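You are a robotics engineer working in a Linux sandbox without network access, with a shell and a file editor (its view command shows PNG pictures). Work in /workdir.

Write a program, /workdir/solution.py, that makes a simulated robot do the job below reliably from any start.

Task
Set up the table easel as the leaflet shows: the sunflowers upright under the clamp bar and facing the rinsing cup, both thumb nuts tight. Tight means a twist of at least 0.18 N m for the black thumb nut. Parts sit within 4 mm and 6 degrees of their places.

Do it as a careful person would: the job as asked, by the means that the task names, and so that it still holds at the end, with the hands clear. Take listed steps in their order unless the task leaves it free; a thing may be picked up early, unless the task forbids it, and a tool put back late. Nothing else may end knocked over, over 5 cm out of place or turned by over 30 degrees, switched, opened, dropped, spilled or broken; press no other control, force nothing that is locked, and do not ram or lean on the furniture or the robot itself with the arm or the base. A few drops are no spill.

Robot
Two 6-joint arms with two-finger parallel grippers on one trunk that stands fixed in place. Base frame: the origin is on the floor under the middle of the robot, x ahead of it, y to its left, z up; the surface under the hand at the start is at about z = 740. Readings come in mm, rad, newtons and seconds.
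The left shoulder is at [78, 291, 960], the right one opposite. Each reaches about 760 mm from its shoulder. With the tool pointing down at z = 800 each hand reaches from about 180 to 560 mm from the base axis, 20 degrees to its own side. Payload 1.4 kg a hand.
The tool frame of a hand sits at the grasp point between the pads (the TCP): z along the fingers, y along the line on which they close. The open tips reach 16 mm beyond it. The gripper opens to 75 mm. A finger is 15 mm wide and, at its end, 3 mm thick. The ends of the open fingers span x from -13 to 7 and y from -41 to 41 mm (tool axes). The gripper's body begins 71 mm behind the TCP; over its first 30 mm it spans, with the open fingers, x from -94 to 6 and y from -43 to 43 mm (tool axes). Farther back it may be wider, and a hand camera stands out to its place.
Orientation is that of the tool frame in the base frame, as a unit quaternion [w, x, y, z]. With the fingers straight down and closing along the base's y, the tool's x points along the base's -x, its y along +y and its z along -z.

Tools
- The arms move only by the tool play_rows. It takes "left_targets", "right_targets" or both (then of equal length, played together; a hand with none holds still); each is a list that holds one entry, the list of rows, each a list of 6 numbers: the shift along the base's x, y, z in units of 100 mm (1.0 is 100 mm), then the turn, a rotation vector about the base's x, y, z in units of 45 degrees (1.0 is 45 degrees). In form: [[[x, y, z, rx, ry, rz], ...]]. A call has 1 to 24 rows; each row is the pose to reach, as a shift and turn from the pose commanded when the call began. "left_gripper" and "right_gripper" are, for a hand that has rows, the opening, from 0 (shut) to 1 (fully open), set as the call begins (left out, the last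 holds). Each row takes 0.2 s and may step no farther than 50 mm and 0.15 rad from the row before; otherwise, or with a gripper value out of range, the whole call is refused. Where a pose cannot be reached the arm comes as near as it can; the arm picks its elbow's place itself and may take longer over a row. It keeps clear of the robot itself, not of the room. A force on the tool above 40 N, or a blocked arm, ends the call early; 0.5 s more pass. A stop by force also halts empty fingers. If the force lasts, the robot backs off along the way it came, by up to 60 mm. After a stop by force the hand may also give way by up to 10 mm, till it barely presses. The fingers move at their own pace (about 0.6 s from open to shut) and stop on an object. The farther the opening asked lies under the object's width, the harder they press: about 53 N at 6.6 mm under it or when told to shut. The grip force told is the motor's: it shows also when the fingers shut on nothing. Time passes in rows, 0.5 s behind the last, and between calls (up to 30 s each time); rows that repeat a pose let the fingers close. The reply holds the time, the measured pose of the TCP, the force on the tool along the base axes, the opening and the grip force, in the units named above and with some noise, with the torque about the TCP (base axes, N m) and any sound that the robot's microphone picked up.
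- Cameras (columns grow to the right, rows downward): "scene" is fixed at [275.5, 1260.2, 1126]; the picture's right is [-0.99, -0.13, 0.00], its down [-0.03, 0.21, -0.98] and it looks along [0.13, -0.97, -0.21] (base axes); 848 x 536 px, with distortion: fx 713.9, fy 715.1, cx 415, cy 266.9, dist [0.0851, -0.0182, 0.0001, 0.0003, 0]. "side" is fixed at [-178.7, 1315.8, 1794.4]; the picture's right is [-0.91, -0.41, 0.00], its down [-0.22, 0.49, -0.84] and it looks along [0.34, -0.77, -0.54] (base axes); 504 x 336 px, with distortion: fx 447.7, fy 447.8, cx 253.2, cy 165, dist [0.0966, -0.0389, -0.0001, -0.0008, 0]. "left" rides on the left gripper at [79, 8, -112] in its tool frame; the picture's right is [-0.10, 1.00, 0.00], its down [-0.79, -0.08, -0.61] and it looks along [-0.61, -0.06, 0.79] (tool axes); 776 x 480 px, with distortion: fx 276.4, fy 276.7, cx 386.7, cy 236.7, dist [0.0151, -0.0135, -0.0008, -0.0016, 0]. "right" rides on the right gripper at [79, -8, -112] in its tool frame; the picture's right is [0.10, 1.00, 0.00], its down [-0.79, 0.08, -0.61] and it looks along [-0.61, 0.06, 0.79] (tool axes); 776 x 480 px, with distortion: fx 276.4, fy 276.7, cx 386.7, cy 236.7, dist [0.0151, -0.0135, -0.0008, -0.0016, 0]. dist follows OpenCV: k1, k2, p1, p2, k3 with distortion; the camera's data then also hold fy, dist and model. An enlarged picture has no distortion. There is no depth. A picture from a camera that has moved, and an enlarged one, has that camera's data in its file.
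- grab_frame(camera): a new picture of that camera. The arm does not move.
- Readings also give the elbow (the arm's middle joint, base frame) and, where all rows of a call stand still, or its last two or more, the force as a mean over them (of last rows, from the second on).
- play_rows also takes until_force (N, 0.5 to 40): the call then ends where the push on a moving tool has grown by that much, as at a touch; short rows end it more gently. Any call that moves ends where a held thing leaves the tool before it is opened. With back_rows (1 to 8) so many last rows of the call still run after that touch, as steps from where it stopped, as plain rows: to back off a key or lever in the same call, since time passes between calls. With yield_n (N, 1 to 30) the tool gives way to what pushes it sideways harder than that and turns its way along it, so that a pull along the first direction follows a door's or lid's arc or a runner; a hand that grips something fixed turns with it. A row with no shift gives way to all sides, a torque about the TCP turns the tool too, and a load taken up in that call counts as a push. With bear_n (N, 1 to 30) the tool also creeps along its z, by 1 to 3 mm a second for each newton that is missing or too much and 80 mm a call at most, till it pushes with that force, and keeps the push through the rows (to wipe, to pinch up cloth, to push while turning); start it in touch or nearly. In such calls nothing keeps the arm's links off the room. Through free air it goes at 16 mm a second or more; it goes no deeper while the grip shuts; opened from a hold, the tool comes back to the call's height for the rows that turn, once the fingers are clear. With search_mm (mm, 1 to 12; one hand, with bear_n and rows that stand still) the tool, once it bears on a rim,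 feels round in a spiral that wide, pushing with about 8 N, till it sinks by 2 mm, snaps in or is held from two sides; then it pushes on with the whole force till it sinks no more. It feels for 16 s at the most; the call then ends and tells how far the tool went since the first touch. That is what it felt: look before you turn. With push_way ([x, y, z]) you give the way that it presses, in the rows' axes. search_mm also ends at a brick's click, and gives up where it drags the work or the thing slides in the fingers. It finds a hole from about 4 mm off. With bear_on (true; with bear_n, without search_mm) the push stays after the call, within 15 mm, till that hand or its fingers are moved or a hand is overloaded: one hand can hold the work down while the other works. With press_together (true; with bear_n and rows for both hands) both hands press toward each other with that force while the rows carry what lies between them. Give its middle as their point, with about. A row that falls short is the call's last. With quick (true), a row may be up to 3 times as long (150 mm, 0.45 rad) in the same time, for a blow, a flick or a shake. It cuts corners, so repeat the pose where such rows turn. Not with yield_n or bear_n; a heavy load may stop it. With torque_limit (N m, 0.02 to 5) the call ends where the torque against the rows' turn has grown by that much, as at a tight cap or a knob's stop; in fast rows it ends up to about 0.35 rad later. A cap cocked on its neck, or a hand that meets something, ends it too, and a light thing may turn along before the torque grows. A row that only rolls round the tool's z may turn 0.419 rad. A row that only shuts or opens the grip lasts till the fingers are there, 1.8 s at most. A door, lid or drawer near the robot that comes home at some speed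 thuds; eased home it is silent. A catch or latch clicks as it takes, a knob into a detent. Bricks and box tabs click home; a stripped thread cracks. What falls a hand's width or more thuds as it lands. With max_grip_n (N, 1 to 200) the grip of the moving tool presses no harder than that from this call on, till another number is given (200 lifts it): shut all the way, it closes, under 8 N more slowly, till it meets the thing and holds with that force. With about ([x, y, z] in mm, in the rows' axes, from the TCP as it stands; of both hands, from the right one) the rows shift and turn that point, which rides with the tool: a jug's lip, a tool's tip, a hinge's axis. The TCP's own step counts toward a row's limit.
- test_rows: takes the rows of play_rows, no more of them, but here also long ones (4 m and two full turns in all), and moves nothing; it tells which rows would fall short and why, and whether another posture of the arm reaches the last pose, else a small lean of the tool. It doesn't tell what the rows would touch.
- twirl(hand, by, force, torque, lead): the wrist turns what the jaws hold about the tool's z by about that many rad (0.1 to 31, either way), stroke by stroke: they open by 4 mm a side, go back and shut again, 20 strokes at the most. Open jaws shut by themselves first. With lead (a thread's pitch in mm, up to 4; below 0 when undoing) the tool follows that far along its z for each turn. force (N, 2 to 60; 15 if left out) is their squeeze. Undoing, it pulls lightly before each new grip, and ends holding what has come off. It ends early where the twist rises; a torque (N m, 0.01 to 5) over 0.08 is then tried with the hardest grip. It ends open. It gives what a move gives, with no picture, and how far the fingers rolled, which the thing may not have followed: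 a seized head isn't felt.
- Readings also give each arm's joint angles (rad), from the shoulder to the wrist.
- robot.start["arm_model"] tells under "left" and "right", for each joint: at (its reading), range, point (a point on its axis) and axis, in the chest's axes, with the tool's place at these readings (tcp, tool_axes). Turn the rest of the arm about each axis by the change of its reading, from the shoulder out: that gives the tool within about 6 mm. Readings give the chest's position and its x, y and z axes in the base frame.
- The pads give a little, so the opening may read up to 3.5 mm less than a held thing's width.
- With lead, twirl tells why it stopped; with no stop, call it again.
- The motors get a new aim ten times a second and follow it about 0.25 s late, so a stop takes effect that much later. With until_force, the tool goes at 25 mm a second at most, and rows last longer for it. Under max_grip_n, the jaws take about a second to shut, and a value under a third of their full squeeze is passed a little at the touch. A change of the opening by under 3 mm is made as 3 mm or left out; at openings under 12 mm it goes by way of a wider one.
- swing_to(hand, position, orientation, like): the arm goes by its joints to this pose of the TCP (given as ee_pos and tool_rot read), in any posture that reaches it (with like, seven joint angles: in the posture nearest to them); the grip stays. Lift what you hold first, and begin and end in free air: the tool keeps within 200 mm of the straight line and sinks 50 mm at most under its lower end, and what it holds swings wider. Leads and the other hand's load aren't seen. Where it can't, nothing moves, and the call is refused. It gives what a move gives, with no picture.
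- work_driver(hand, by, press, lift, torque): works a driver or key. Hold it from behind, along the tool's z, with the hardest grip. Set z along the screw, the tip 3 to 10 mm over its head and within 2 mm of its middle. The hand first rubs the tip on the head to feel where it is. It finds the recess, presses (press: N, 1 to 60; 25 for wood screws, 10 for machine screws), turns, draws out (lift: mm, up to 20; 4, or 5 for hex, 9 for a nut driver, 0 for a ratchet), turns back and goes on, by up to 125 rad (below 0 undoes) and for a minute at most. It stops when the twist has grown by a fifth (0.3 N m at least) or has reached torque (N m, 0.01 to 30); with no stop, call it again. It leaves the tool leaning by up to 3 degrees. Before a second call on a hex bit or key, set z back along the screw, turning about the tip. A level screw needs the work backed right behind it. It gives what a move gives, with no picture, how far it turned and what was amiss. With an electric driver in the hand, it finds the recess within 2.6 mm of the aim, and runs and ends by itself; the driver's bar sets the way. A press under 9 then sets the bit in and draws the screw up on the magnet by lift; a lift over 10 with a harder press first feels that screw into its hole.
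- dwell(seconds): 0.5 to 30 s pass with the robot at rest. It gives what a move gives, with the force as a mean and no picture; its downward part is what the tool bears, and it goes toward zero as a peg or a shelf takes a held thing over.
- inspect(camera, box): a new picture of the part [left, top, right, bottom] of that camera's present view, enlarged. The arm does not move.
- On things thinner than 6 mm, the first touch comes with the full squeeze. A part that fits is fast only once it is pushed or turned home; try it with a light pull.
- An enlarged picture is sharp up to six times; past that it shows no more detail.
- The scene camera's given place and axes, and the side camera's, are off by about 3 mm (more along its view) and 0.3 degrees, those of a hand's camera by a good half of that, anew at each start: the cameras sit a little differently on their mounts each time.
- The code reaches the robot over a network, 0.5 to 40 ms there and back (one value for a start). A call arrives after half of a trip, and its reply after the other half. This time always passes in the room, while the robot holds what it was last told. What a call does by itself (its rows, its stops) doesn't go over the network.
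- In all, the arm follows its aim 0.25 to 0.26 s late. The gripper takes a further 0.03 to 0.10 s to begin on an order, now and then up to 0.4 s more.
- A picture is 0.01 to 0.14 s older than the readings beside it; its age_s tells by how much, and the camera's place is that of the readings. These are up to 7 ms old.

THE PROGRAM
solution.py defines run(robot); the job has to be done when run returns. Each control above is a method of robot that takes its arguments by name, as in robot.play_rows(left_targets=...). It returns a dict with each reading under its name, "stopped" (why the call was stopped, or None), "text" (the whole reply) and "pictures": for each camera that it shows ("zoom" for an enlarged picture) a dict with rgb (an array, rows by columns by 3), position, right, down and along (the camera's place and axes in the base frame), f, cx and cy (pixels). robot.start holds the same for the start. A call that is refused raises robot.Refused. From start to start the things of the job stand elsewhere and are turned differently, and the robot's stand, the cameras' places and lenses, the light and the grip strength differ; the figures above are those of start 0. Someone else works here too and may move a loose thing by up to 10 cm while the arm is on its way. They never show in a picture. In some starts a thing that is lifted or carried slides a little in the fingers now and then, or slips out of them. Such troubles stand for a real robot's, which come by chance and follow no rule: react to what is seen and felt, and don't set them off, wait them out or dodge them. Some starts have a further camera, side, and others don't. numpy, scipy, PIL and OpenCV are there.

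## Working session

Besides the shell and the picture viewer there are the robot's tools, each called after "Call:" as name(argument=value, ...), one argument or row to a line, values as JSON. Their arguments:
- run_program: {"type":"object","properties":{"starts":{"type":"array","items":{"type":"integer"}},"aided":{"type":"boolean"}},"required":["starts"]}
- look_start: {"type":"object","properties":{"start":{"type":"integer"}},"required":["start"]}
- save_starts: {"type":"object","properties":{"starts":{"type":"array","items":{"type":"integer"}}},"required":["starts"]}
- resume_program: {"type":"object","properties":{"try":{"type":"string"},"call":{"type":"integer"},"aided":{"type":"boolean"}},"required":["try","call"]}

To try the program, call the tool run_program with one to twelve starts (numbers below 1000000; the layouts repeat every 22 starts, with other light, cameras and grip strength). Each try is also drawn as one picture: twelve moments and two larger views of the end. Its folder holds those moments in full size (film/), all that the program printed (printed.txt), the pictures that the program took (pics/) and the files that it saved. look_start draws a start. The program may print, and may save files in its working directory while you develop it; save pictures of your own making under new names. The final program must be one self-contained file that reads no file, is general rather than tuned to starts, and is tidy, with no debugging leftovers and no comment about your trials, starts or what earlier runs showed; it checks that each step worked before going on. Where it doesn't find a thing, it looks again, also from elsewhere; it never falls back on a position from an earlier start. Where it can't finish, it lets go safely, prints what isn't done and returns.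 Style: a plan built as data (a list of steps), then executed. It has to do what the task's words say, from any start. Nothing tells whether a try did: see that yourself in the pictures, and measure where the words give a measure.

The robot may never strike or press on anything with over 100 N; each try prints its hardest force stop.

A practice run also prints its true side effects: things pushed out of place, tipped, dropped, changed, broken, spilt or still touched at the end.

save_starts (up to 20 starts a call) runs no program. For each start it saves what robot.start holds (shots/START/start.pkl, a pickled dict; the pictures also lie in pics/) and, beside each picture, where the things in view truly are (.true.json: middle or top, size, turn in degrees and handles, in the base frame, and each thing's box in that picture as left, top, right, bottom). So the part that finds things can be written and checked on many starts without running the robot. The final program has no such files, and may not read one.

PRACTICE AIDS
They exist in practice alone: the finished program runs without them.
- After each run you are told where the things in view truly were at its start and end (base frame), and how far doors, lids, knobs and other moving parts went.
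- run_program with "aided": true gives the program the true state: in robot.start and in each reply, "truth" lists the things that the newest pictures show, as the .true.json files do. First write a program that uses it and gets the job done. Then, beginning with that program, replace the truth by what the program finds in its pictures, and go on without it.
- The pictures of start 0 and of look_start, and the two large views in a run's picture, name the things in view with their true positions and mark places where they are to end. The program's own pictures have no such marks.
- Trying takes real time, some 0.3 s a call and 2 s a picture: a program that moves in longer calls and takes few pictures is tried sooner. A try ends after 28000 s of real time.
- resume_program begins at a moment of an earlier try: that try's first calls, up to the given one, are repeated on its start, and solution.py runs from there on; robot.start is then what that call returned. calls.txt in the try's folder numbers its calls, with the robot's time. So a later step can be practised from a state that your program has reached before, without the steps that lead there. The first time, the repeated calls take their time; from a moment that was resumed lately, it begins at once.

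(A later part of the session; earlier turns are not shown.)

```bash
cd /workdir; for r in 028_start38 030_start102; do for n in $(grep -n "does not go on its stud" runs/$r/log.txt | cut -d: -f1); do echo "== $r $n"; s=$(head -$n runs/$r/log.txt | grep -n "] start " | tail -1 | cut -d: -f1); sed -n "$s,$((n+45))p" runs/$r/log.txt | grep -v "^     see" | cut -c1-190 | head -48; done; done
```

```text
== 028_start38 606
[368 366s 557r] start left
[368 366s 557r] align left nut1 8.60 0.50
   inhand [ 1.11 -0.01  1.7 ] [-0.21  2.22  0.16] foot [454.07 -51.03] -88.7 h 13.4 d [-0.15  0.47] r [-0.74  0.58 -0.05] 
     settle 1.05 h 11.3 d [-0.82 -0.59] r [-0.09  0.11 -0.06] F [-2.9  2.5 -2.2] M [ 0.02  0.   -0.03]
[377 372s 568r] sink left nut1 6.90 2.50
     bear 2 -0N h 11.1 d [1.39 1.86] r [ 0.51 -0.44 -0.08] F [ 0.7  0.8 -0.6] M [-0.04 -0.05 -0.04]
     bear 9 1N h 10.6 d [2.1  1.16] r [ 0.97 -0.64  0.03] F [ 5.3 -3.5  3.5] M [ 0.06  0.09 -0.06]
     DOUBT 383 foot 0.94/445 -> 0.96/526 True moved 2.9
   inhand [ 0.91 -0.03  1.95] [-0.25  2.15  0.18] foot [456.1  -52.71] -89.0 h 10.2 d [2.31 1.05] r [0.31 0.02 0.4 ] F [ 5
     bear 9 2N h 10.5 d [3.36 1.34] r [ 1.02 -0.74 -0.19] F [ 3.  -3.8  4.3] M [0.07 0.03 0.07]
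     bear 9 3N h 11.6 d [4.01 2.2 ] r [ 1.21 -0.69 -0.38] F [ 4.2 -4.2  5. ] M [ 0.03 -0.02 -0.04]
   inhand [ 0.65 -0.09  2.43] [-0.34  2.09  0.21] foot [456.42 -52.72] -89.1 h 10.5 d [2.43 1.2 ] r [ 1.4  -0.34  0.01] F 
     bear 9 4N h 10.8 d [3.8 2.8] r [ 1.44 -0.45 -0.12] F [ 3.9 -4.3  6.8] M [ 0.08 -0.02  0.07]
     bear 9 4N h 10.7 d [3.15 4.69] r [ 1.45 -0.65 -0.03] F [ 4.6 -4.6  7.5] M [ 0.09  0.07 -0.02]
   inhand [ 1.03 -0.06  1.88] [-0.38  1.88  0.24] foot [456.75 -52.69] -89.1 h 10.6 d [2.63 1.12] r [ 2.01 -0.94 -0.16] F 
     bear 9 4N h 11.1 d [3.55 3.26] r [ 1.73 -0.75 -0.09] F [-0.7  0.2  2.8] M [ 0.   -0.04  0.04]
   inhand [ 1.22 -0.02  1.56] [-0.42  2.02  0.27] foot [456.59 -52.69] -89.1 h 10.7 d [2.98 1.47] r [ 1.79 -0.71 -0.04] F 
[400 388s 614r] sink left nut1 6.90 2.50
     bear 2 -0N h 11.3 d [5.8  2.12] r [ 1.25 -1.23 -0.28] F [ 1.5 -1.1  0.6] M [-0.05 -0.08  0.07]
     bear 9 1N h 11.3 d [4.82 0.91] r [ 0.89 -0.9  -0.29] F [ 6.  -4.8  4.2] M [ 0.    0.12 -0.03]
     DOUBT 406 foot 0.73/358 -> 0.95/509 True moved 1.4
   inhand [ 0.94 -0.01  1.81] [-0.39  2.21  0.25] foot [454.68 -52.12] -88.9 h 10.6 d [5.91 4.37] r [ 0.37 -0.8  -0.46] F 
     bear 9 2N h 10.1 d [2.99 2.4 ] r [ 0.97 -0.75 -0.09] F [ 1.8 -2.1  2.4] M [0.04 0.02 0.09]
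     bear 9 3N h 10.8 d [3.99 3.74] r [ 1.36 -0.97 -0.06] F [ 3.9 -3.4  4. ] M [-0.02 -0.04 -0.04]
     DOUBT 412 foot 0.78/385 -> 0.92/512 True moved 2.2
   inhand [ 1.23 -0.04  1.44] [-0.4   2.37  0.26] foot [455.48 -52.99] -88.8 h 10.7 d [4.48 3.68] r [ 0.75 -0.49 -0.26] F 
     bear 9 4N h 11.0 d [5.06 4.18] r [ 1.7  -1.07 -0.25] F [ 2.2 -3.2  7. ] M [0.05 0.01 0.02]
     bear 9 4N h 12.3 d [5.12 4.89] r [ 1.67 -1.05  0.06] F [ 6.1 -5.2  7.3] M [ 0.12  0.06 -0.03]
   inhand [ 1.   -0.06  1.71] [-0.4   2.36  0.24] foot [455.59 -52.94] -89.0 h 10.9 d [4.3 3.8] r [ 1.44 -0.75  0.38] F [ 
     bear 9 4N h 10.3 d [4.55 2.75] r [ 1.43 -0.69 -0.29] F [ 1.3 -2.   5.2] M [-0.01 -0.01  0.07]
   inhand [ 1.34 -0.05  1.23] [-0.4   2.31  0.24] foot [454.84 -52.57] -88.9 h 10.9 d [4.5  3.47] r [ 1.41 -1.19 -0.49] F 
[423 405s 660r] sink left nut1 6.90 2.50
     bear 2 -0N h 11.1 d [3.13 2.9 ] r [ 1.17 -0.9  -0.27] F [ 5.7 -6.1  4. ] M [0.06 0.05 0.03]
     bear 9 1N h 11.0 d [1.82 2.21] r [ 1.03 -0.47  0.16] F [ 5.  -4.2  4.2] M [ 0.03  0.02 -0.04]
   inhand [ 1.22 -0.03  1.32] [-0.35  2.35  0.21] foot [454.81 -51.79] -89.0 h 10.7 d [2.89 2.94] r [ 0.86 -0.49  0.24] F 
     bear 9 2N h 10.4 d [2.46 2.07] r [ 1.12 -0.58  0.05] F [ 1.9 -2.1  2.1] M [0.02 0.   0.07]
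     bear 9 3N h 11.0 d [3.77 2.62] r [ 1.42 -0.84 -0.01] F [ 6.3 -5.   6.3] M [ 0.09  0.11 -0.07]
   inhand [ 0.18 -0.09  2.68] [-0.29  2.09  0.16] foot [455.53 -51.3 ] -88.7 h 10.8 d [3.91 2.77] r [ 1.78 -0.77 -0.26] F 
     bear 9 4N h 11.4 d [4.65 3.56] r [ 1.54 -0.69 -0.12] F [ 0.3 -0.3  4.3] M [ 0.04 -0.03  0.01]
     bear 9 4N h 11.1 d [5.29 4.25] r [ 1.78 -0.89 -0.13] F [ 3.5 -3.1  6.8] M [ 0.1   0.08 -0.02]
   inhand [ 0.84 -0.08  2.1 ] [-0.28  2.13  0.16] foot [455.57 -52.16] -89.2 h 11.1 d [2.47 2.4 ] r [ 1.68 -0.98  0.44] F 
     bear 9 4N h 11.8 d [3.2  3.75] r [ 1.69 -0.65  0.13] F [ 0.8 -0.4  4.4] M [0.02 0.   0.08]
   inhand [ 1.19 -0.05  1.53] [-0.32  2.16  0.19] foot [455.44 -51.89] -89.0 h 10.8 d [2.66 2.27] r [ 1.82 -0.69 -0.02] F 
[446 422s 702r] sink left nut1 6.90 2.50
     bear 2 -0N h 10.5 d [3.08 1.22] r [ 0.99 -0.82 -0.19] F [ 1.4 -1.1  1. ] M [ 0.06 -0.02  0.04]
     bear 9 1N h 10.7 d [3.18 1.48] r [ 0.84 -0.61 -0.18] F [ 1.8 -1.7  0.8] M [-0.07 -0.05 -0.07]
   inhand [ 1.22 -0.04  1.72] [-0.35  2.07  0.22] foot [454.82 -51.93] -89.1 h 11.1 d [4.08 2.33] r [ 0.86 -0.61 -0.12] F 
     bear 9 2N h 10.5 d [3.01 1.54] r [ 0.95 -0.54 -0.26] F [ 1.4 -2.9  3. ] M [0.05 0.02 0.1 ]
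== 030_start102 667
[466 465s 745r] start right
[466 465s 745r] align right nut1 8.60 0.50
   inhand [ 1.47  0.09 -0.07] [-0.65  0.68  0.32] foot [347.58 -29.48] 89.6 h 18.3 d [-1.21  0.07] r [ 0.31 -0.19 -0.29] 
     settle 0.92 h 10.5 d [ 0.51 -0.43] r [ 0.09  0.13 -0.06] F [-2.5 -2.4 -0.5] M [-0.03  0.06  0.04]
[475 470s 751r] sink right nut1 6.90 2.50
     bear 2 -0N h 9.6 d [ 1.98 -0.07] r [-0.11 -0.49  0.34] F [2.9 1.7 2.7] M [-0.08  0.07 -0.04]
     bear 2 -0N h 9.9 d [1.78 0.2 ] r [-0.5  -0.68  0.17] F [3.9 0.8 3.6] M [-0.03  0.07  0.04]
     bear 9 1N h 10.1 d [ 2.69 -0.67] r [-0.5  -0.69 -0.03] F [-2.1 -0.5  1.2] M [ 0.01 -0.02 -0.01]
   inhand [1.25 0.11 0.45] [-0.59  0.53  0.29] foot [347.57 -29.3 ] 89.7 h 9.3 d [ 2.97 -0.6 ] r [-0.59 -1.02 -0.11] F
     bear 9 2N h 9.8 d [ 3.78 -1.62] r [-0.27 -0.84  0.35] F [2.8 0.7 5. ] M [0.03 0.06 0.02]
     bear 9 3N h 9.3 d [ 4.11 -1.79] r [-0.6  -1.04  0.49] F [-3.4 -1.1  3.8] M [ 0.   -0.05 -0.04]
   inhand [1.28 0.15 0.33] [-0.53  0.2   0.25] foot [347.75 -29.08] 89.8 h 9.8 d [ 3.93 -1.05] r [-0.67 -1.6   0.58] F
     bear 9 4N h 10.9 d [ 4.7  -0.21] r [-0.76 -1.46  0.75] F [3.8 1.5 8.3] M [0.02 0.1  0.07]
     bear 9 4N h 10.8 d [ 4.88 -1.5 ] r [-0.77 -0.9   0.4 ] F [-2.9 -0.7  4.4] M [-0.03  0.02 -0.06]
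   inhand [1.47 0.12 0.18] [-0.47  0.56  0.22] foot [347.79 -29.34] 89.7 h 9.8 d [ 4.2  -1.18] r [-0.67 -0.49  0.51] F
     bear 9 4N h 9.5 d [ 6.14 -0.76] r [-0.65 -1.33  0.56] F [ 3.  -0.4  7.4] M [-0.03  0.1   0.05]
   inhand [ 2.04  0.03 -0.78] [-0.47  0.91  0.21] foot [347.87 -29.13] 89.7 h 10.1 d [ 4.38 -0.68] r [-0.82 -1.04  0.45] 
[499 488s 794r] sink right nut1 6.90 2.50
     bear 2 -0N h 9.7 d [3.62 0.01] r [-0.53 -0.91  0.4 ] F [0.9 0.2 1.2] M [0.06 0.04 0.05]
     bear 9 1N h 9.9 d [ 2.77 -0.5 ] r [-0.26 -0.85  0.25] F [-3.3 -1.1  0.2] M [-0.02 -0.05  0.01]
   inhand [ 1.49  0.03 -0.06] [-0.48  0.59  0.21] foot [347.88 -29.16] 89.6 h 9.9 d [ 4.64 -1.55] r [-0.27 -1.05  0.45] F
     bear 9 2N h 10.4 d [ 4.65 -1.3 ] r [-0.44 -1.13  0.51] F [5.9 1.5 5.4] M [-0.04  0.07  0.08]
     bear 9 3N h 10.7 d [ 4.43 -2.42] r [-0.7  -0.86  0.13] F [-1.7  0.2  4. ] M [ 0.   -0.03 -0.05]
   inhand [1.27 0.05 0.41] [-0.46  0.64  0.2 ] foot [347.98 -29.19] 89.7 h 9.9 d [ 4.72 -1.84] r [-0.65 -0.76  0.08] F
     bear 9 4N h 9.5 d [ 4.82 -0.72] r [-0.74 -1.33  0.81] F [2.3 0.4 6.2] M [0.01 0.08 0.04]
     bear 9 4N h 10.7 d [ 5.73 -2.56] r [-0.44 -1.22  0.47] F [-0.6 -0.7  5.6] M [ 0.01  0.   -0.04]
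   inhand [1.47 0.04 0.01] [-0.46  0.67  0.2 ] foot [348.13 -29.31] 89.7 h 10.0 d [ 5.05 -2.14] r [-0.35 -1.    0.4 ] 
     bear 9 4N h 9.9 d [ 5.3  -1.95] r [-0.73 -1.33  0.47] F [4.2 0.3 5.9] M [-0.03  0.09  0.06]
   inhand [ 1.68  0.05 -0.27] [-0.47  0.77  0.21] foot [348.3  -29.32] 89.6 h 10.2 d [ 5.   -2.04] r [-0.62 -1.32  0.5 ] 
[522 504s 834r] sink right nut1 6.90 2.50
     bear 2 -0N h 9.4 d [ 3.09 -1.11] r [-0.44 -0.83  0.35] F [ 0.7 -0.1 -0.9] M [ 0.07 -0.02  0.06]
     bear 2 -0N h 10.3 d [ 2.3  -1.23] r [-0.52 -0.58  0.33] F [3.  0.5 2.1] M [0.02 0.07 0.05]
     bear 9 1N h 9.9 d [ 2.78 -1.94] r [-0.46 -0.57  0.35] F [-1.5 -0.2  2.5] M [ 0.    0.01 -0.03]
   inhand [1.39 0.06 0.11] [-0.52  0.79  0.25] foot [348.06 -29.14] 89.7 h 10.1 d [ 3.14 -2.52] r [-0.61 -0.54  0.37] 
     bear 9 2N h 10.4 d [ 4.29 -2.75] r [-0.85 -0.98  0.51] F [2.5 0.3 4.5] M [-0.01  0.1   0.09]
     bear 9 3N h 10.7 d [ 4.07 -3.17] r [-0.9  -1.01  0.45] F [-5.4 -1.   1.2] M [ 0.   -0.08 -0.05]
   inhand [1.4  0.06 0.32] [-0.47  0.52  0.21] foot [348.16 -28.99] 89.7 h 10.2 d [ 3.97 -3.15] r [-0.68 -1.46  0.45] 
     bear 9 4N h 10.3 d [ 3.64 -2.54] r [-0.65 -1.39  0.61] F [-0.1 -1.2  5.8] M [0.03 0.04 0.11]
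     bear 9 4N h 10.6 d [ 4.26 -3.26] r [-0.76 -0.52  0.47] F [-3.4 -0.4  3.2] M [ 0.01 -0.04 -0.03]
   inhand [1.2  0.09 0.5 ] [-0.42  0.68  0.17] foot [348.04 -28.9 ] 89.7 h 10.1 d [ 4.31 -3.21] r [-0.72 -0.2   0.47] 
     bear 9 4N h 10.1 d [ 5.37 -1.98] r [-1.   -1.18  0.74] F [3.2 0.8 6.7] M [0.   0.07 0.06]
   inhand [ 1.57  0.03 -0.18] [-0.42  1.03  0.17] foot [348.17 -29.07] 89.6 h 10.2 d [ 4.37 -2.77] r [-0.88 -0.9   0.72] 
[546 521s 875r] sink right nut1 6.90 2.50
     bear 2 -0N h 9.6 d [ 2.42 -3.15] r [-0.61 -0.82  0.26] F [4.3 2.1 3.9] M [ 0.    0.07 -0.01]
     bear 9 1N h 10.0 d [ 2.39 -2.41] r [-0.44 -0.72  0.32] F [-3.9 -1.6 -0.1] M [ 0.01 -0.07 -0.07]
   inhand [1.   0.08 0.58] [-0.5   0.83  0.24] foot [348.01 -29.2 ] 89.7 h 10.1 d [ 4.33 -2.92] r [-0.22 -0.92  0.35] 
     bear 9 2N h 10.3 d [ 4.88 -3.24] r [-0.79 -1.07  0.55] F [4.4 0.8 5. ] M [-0.01  0.07  0.04]
     bear 9 3N h 10.2 d [ 4.79 -2.97] r [-0.84 -1.12  0.56] F [-0.7 -0.7  3.5] M [-0.03 -0.07 -0.06]
== 030_start102 1124
[864 890s 1408r] start left
[864 890s 1408r] align left nut2 8.60 0.50
   inhand [ 3.73  0.14 -0.32] [-0.19  0.49  0.07] foot [348.81 -30.16] 90.1 h 15.9 d [1.19 1.05] r [ 0.17 -0.34  0.13] F 
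     settle 0.52 h 12.0 d [ 0.11 -0.51] r [-0.02 -0.12  0.03] F [1.2 0.2 0.3] M [-0.01  0.05  0.  ]
[872 894s 1415r] sink left nut2 6.90 2.50
     bear 2 -0N h 10.0 d [-0.98 -1.2 ] r [-0.3   0.31 -0.02] F [ 4.1 -4.7  3.3] M [ 0.09  0.04 -0.01]
     bear 2 -0N h 9.8 d [-1.6 -2. ] r [-0.54  0.52 -0.02] F [ 1.3 -2.1 -0.5] M [-0.03  0.03  0.  ]
     bear 9 1N h 9.7 d [-1.38 -1.84] r [-0.74  0.73  0.27] F [0.1 0.4 1.3] M [-0.02  0.04 -0.01]
   inhand [ 3.66  0.15 -0.51] [-0.16  0.91  0.07] foot [348.43 -29.86] 89.9 h 9.9 d [-0.33 -2.85] r [-0.24  0.67  0.7 ] F
     bear 9 2N h 10.6 d [-0.53 -3.86] r [-1.07  0.67  0.27] F [ 2.2 -1.6  3.4] M [0.09 0.03 0.02]
     bear 9 3N h 10.1 d [ 0.51 -3.19] r [-1.02  0.48  0.08] F [-1.9  3.4  1.5] M [-0.04 -0.02 -0.02]
     DOUBT 885 foot 0.94/547 -> 0.93/603 False moved 3.5
   inhand [ 3.78  0.16 -0.76] [-0.2   1.32  0.09] foot [349.39 -30.3 ] 90.7 h 10.5 d [-1.38 -2.94] r [-0.29  0.08 -0.88] 
     bear 9 4N h 11.4 d [-2.47 -4.8 ] r [-1.47  1.2  -0.08] F [ 0.8 -0.9  4.9] M [0.06 0.04 0.05]
     bear 9 4N h 11.5 d [-2.22 -4.21] r [-1.17  0.59  0.17] F [-3.   6.4  1. ] M [-0.06  0.   -0.14]
   inhand [ 3.61  0.17 -0.3 ] [-0.17  0.34  0.07] foot [348.43 -29.76] 89.7 h 10.2 d [-0.42 -3.41] r [-2.23  1.03  1.22] 
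     bear 9 4N h 10.9 d [-1.8  -4.24] r [-1.33  0.64  0.2 ] F [-1.1  0.6  4.5] M [0.03 0.01 0.08]
   inhand [ 3.61  0.18 -0.3 ] [-0.15  0.64  0.07] foot [348.58 -29.73] 89.8 h 10.0 d [-0.59 -3.35] r [-1.02  0.56  0.19] 
[896 912s 1461r] sink left nut2 6.90 2.50
     bear 2 -0N h 9.5 d [-0.5 -2.2] r [-0.68  0.52  0.27] F [0.  1.  1.1] M [ 0.02 -0.02 -0.02]
     bear 9 1N h 9.2 d [-0.42 -2.02] r [-0.55  0.43  0.19] F [-3.7  4.2 -2.2] M [-0.11 -0.03 -0.04]
   inhand [ 3.57  0.18 -0.31] [-0.16  0.9   0.08] foot [348.23 -29.32] 89.8 h 9.9 d [-1.45 -3.46] r [0.02 0.54 0.1 ] F [-
     bear 9 2N h 10.2 d [-1.39 -3.9 ] r [-0.8   0.71  0.2 ] F [ 2.8 -3.2  5.4] M [0.05 0.04 0.07]
     bear 9 3N h 10.3 d [ 0.04 -4.45] r [-1.1   0.24  0.31] F [-4.9  5.1 -0.6] M [ 0.03 -0.13 -0.01]
   inhand [ 3.69  0.18 -0.53] [-0.13  0.65  0.06] foot [347.91 -29.76] 89.8 h 10.0 d [-0.36 -2.92] r [-1.5   0.12 -0.01] 
     bear 9 4N h 10.5 d [-1.5  -2.97] r [-1.56  0.45 -0.04] F [-0.6  0.8  4.6] M [-0.03  0.02  0.05]
     bear 9 4N h 10.3 d [-2.33 -2.96] r [-1.25  0.68  0.25] F [-2.9  3.6  2.6] M [-0.02 -0.01 -0.09]
   inhand [ 3.44  0.16 -0.08] [-0.18  1.05  0.08] foot [348.74 -29.55] 89.6 h 10.2 d [-0.85 -2.93] r [-0.92  0.69  0.78] 
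     bear 9 4N h 10.4 d [-0.86 -3.33] r [-0.96  0.65  0.3 ] F [ 1.4 -2.   6.8] M [0.09 0.06 0.03]
   inhand [ 3.6   0.15 -0.32] [-0.22  1.02  0.1 ] foot [348.64 -29.6 ] 89.7 h 10.2 d [-0.68 -3.05] r [-1.07  0.56  0.32] 
[919 929s 1500r] sink left nut2 6.90 2.50
     bear 2 -0N h 9.7 d [-0.18 -1.56] r [-0.59  0.46  0.11] F [ 1.9 -2.6  0.5] M [ 0.09 -0.06  0.11]
     bear 9 1N h 9.2 d [-0.08 -1.34] r [-0.63  0.53  0.22] F [-3.   5.3 -2. ] M [ 0.02  0.07 -0.09]
   inhand [ 3.6   0.14 -0.14] [-0.26  0.52  0.11] foot [348.3  -29.63] 89.8 h 9.9 d [-0.21 -2.69] r [-1.13  0.61  0.2 ] F
     bear 9 2N h 11.1 d [-1.08 -3.7 ] r [-1.14  0.63  0.18] F [ 0.6 -1.   3.1] M [0.04 0.02 0.01]
     bear 9 3N h 10.7 d [-0.37 -3.33] r [-1.    0.47  0.23] F [-3.9  4.2  1.8] M [ 0.01 -0.03 -0.04]
   inhand [3.46 0.17 0.02] [-0.23  0.09  0.11] foot [348.37 -29.56] 89.7 h 10.0 d [-0.99 -3.48] r [-1.06  0.53  0.14] 
     bear 9 4N h 10.7 d [-1.12 -4.05] r [-1.12  0.68  0.19] F [ 4.1 -4.7  7.8] M [0.1  0.06 0.01]
     bear 9 4N h 9.5 d [-0.7  -4.04] r [-1.13  0.61  0.53] F [-3.5  3.3  2.9] M [-0.06 -0.01 -0.12]
   inhand [ 3.69  0.17 -0.24] [-0.21 -0.24  0.09] foot [348.35 -29.63] 89.7 h 10.0 d [-0.65 -3.46] r [-1.59  0.75  0.52] 
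     bear 9 4N h 11.2 d [-1.17 -3.85] r [-1.38  0.5   0.43] F [ 3.5 -3.4  6.9] M [ 0.06  0.04 -0.02]
   inhand [ 3.4   0.18 -0.04] [-0.16  0.42  0.07] foot [348.39 -29.59] 89.8 h 10.0 d [-0.93 -3.66] r [-0.65  0.2   0.38] 
[942 945s 1539r] sink left nut2 6.90 2.50
     bear 2 -0N h 9.1 d [-0.56 -1.95] r [-0.43  0.35  0.15] F [ 1.3 -1.3  2. ] M [0.07 0.   0.  ]
     bear 2 -0N h 9.4 d [-0.79 -1.75] r [-0.55  0.59  0.1 ] F [ 4.3 -4.   3.8] M [0.09 0.04 0.03]
     bear 9 1N h 9.4 d [-1.19 -2.38] r [-0.62  0.62  0.3 ] F [-2.6  3.7 -1.3] M [-0.06 -0.02 -0.05]
   inhand [ 3.66  0.18 -0.43] [-0.19  0.98  0.08] foot [348.3  -29.56] 89.8 h 10.1 d [-1.2  -2.57] r [-0.08  0.48  0.38] 
     bear 9 2N h 10.2 d [-0.82 -3.59] r [-0.85  0.7   0.32] F [0.4 0.3 2.4] M [ 0.06 -0.05  0.06]
```

```bash
cd /workdir; ls; wc -l src/*.py; cat l.sh; cat build.py
```

```text
a.txt
an1.py
an2.py
an3.py
an4.py
an5.py
b.sh
b.txt
ba.pkl
ba.py
build.py
case.py
d.sh
drop.txt
e1.py
e2.py
ed.py
ev.py
exp
final_026.py
final_030.py
k0.py
l.sh
lay.py
m_left.png
m_right.png
m_scene.png
mk.py
mm.py
mock.py
mon.sh
mon.txt
mont.py
off.py
ortho.py
pics
probe.py
resume.txt
runs
shots
solution.py
src
src_024
src_025
src_026
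src_030
st1.py
st2.py
start0
t1.py
t10.py
t11.py
t12.py
t13.py
t14.py
t15.py
t2.py
t20.py
t21.py
t22.py
t3.py
t30.py
t31.py
t32.py
t33.py
t34.py
t35.py
t36.py
t37.py
t38.py
t4.py
t40.py
t41.py
t42.py
t5.py
t50.py
t51.py
t52.py
t6.py
t7.py
t8.py
t9.py
t_ekf.py
v.png
   161 src/a_geom.py
   208 src/b_shapes.py
   178 src/c_view.py
   284 src/d_world.py
   129 src/e_space.py
   151 src/f_rig.py
   120 src/g_grasps.py
   352 src/h_plan.py
   125 src/h_site.py
   161 src/i_sight.py
   277 src/i_tfind.py
   431 src/j_hands.py
   103 src/k_nuts.py
   213 src/l_job.py
  2893 total
#!/bin/bash
cd /workdir; python3 build.py ${1:-9000} src/*.py exp/aid.py exp/dev.py exp/log.py exp/y2.py exp/light.py
import sys, glob
def build(parts, limit, out='/workdir/solution.py'):
    txt=''
    for p in parts:
        txt+=open(p).read().rstrip('\n')+'\n\n\n'
    if limit: txt+=f'LIMIT_S = {limit}\n'+open('/workdir/exp/watchdog.py').read()
    open(out,'w').write(txt.rstrip('\n')+'\n')
    compile(txt,out,'exec')
if __name__=='__main__':
    build(sys.argv[2:], int(sys.argv[1]))
```

```bash
cd /workdir; cat src/k_nuts.py
```

```text
# ---------------------------------------------------------------- turning the nuts

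THREAD, LEAD = 6.2, 1.0
TWIST, DRAG = 0.3, 0.15
Effort = namedtuple("Effort", "grip press")
SPIN, DRAW = Effort(20.0, 2.0), Effort(200.0, 7.0)


class Wrench:
    """Turns a nut about its stud, stroke by stroke."""

    def __init__(self, hands):
        self.hands, self.rig, self.world, self.planner = hands, hands.rig, hands.world, hands.planner

    @staticmethod
    def arc(seat, tool, start, end):
        """The poses of a tool that goes clockwise round a nut's seat from one angle to another."""
        angles = np.linspace(start, end, int(abs(end - start) / 0.135) + 2)
        return np.array([seat @ pose(R=rot(-EZ * a)) @ tool for a in angles])

    def turn(self, hand, seat, tool, start, end, press, **options):
        """Turn the gripped nut while pressing on it; tells why the arm stopped, if it did."""
        return self.rig.bear(hand, self.arc(seat, tool, start, end)[1:], seat[:3, 3], -press * EZ, **options)

    def start(self, hand):
        """Work the held nut onto the tip of its stud, give it a first turn and let go."""
        hands, part = self.hands, self.world.held(hand)
        (mouth, play), = SEATS[part.name].mouths
        if not hands.caught(part):
            hands.align(hand, part, mouth, play)
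        for _ in range(4):
            if not hands.caught(part):
                hands.sink(hand, part, THREAD + 0.7, 2.5)
                hands.examine(hand, part, 1.0)
        if hands.caught(part):
            seat = hands.seat(part, hands.height(part) - 0.5)
            hands.check(hand, self.turn(hand, seat, inv(part.local), 0.0, FIRST_STROKE * NOTCH, SPIN.press))
            hands.examine(hand, part, 1.0)
        if not hands.caught(part):
            raise Setback("the nut does not go on its stud")
        hands.release(hand, hands.foot)
        hands.suppose(part, THREAD - LEAD * FIRST_STROKE * NOTCH / (2 * math.pi))

    def tighten(self, part):
        """Spin a nut down its thread, draw it tight and look that it sits on the bar."""
        hands, height = self.hands, np.clip(self.hands.height(part), 0.0, THREAD)
        hold, stroke = self.planner.stroke(part, height / 2)
        hand, twists, stiff = hold.hand, [DRAG] * 3, False
        self.approach(part, hold, height, stroke)
        for _ in range(int((height + 3.0) / LEAD * 2 * math.pi / stroke)):
            near = stiff or height < 0.45 + LEAD * stroke / (2 * math.pi)
            seat = self.take(part, hold, max(height, 0.0), (DRAW if near else SPIN).grip)
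            if near:
                twist = self.draw(hand, seat, hold.tool, stroke, twists)
            else:
                twist, stiff = 0.0, self.turn(hand, seat, hold.tool, 0.0, stroke, SPIN.press, torque_limit=TWIST)
            hands.open(hand, hold.width)
            angle = -yaw_of(inv(seat) @ self.world.tool(hand) @ inv(hold.tool))
            angle = np.clip(wrap(angle - stroke / 2) + stroke / 2, 0.0, stroke)
            height -= LEAD * angle / (2 * math.pi)
            if twist >= TWIST:
                print(f"A thumb nut is drawn tight with {twist:.2f} N m.")
                hands.withdraw(hand)
                return hands.inspect(part, [hand, OTHER[hand]] + hands.eyes.fixed)
            hands.slide(hand, *self.arc(seat, hold.tool, angle, 0.0)[1:], pace=1.0)
            hands.suppose(part, max(height, 0.0))
            hands.disturb(2.0 if near or stiff else 0.6)
            hands.confirm([hands.foot], [hand] + ["scene", OTHER[hand]] * bool(near or stiff), hands.focus(part, 0.0))
        raise Setback("the nut does not get tight")

    def approach(self, part, hold, height, stroke):
        hands, world, hand = self.hands, self.world, hold.hand
        arc = world.joints(hand, self.arc(hands.seat(part, height), hold.tool, 0.0, stroke))
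        above = world.joints(hand, backoff(hands.seat(part, height) @ hold.tool, 55.0))
        hands.travel(hand, above, hold.width + SNUG, arc)
        hands.disturb(2.0)
        hands.confirm([hands.foot], [hand, "scene"], hands.focus(part, 0.0))
        hands.slide(hand, backoff(hands.seat(part, height) @ hold.tool, 15.0), pace=0.4)
        hands.confirm([hands.foot], [hand], hands.focus(part, 0.0))
        hands.slide(hand, hands.seat(part, height) @ hold.tool, pace=0.3)

    def take(self, part, hold, height, force):
        """Shut the fingers on a nut that is on its stud; returns the nut's seat at that height."""
        seat = self.hands.seat(part, height)
        self.rig.settle(hold.hand, seat @ hold.tool, seat[:3, 3], 1.4, 1.5, 2)
        if not self.hands.squeeze(hold.hand, hold.width, force):
            self.rig.grip(hold.hand, hold.width + GAPE)
            part.sure = False
            raise Setback("the fingers did not get hold of the nut")
        return seat

    def draw(self, hand, seat, tool, stroke, twists):
        """Turn in small steps until the twist, less the arm's own drag, comes up to TWIST; returns that twist."""
        angle, recent = 0.0, [0.0, 0.0]
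        while angle < stroke and min(recent[-2:]) < TWIST:
            step = min((2.0 if recent[-1] > 0.1 else 6.0) * DEG, stroke - angle + 1e-6)
            self.hands.check(hand, self.turn(hand, seat, tool, angle, angle + step, DRAW.press))
            reply, lever = self.rig.reply, self.world.tool(hand)[:3, 3] - seat[:3, 3]
            twist = reply[hand + "_ft_torque"][2] + np.cross(lever / 1000, reply[hand + "_contact_force"])[2]
            recent.append(twist - np.median(twists))
            twists += [twist] * int(recent[-1] < 0.1)
            angle += step
        return min(recent[-2:])
```

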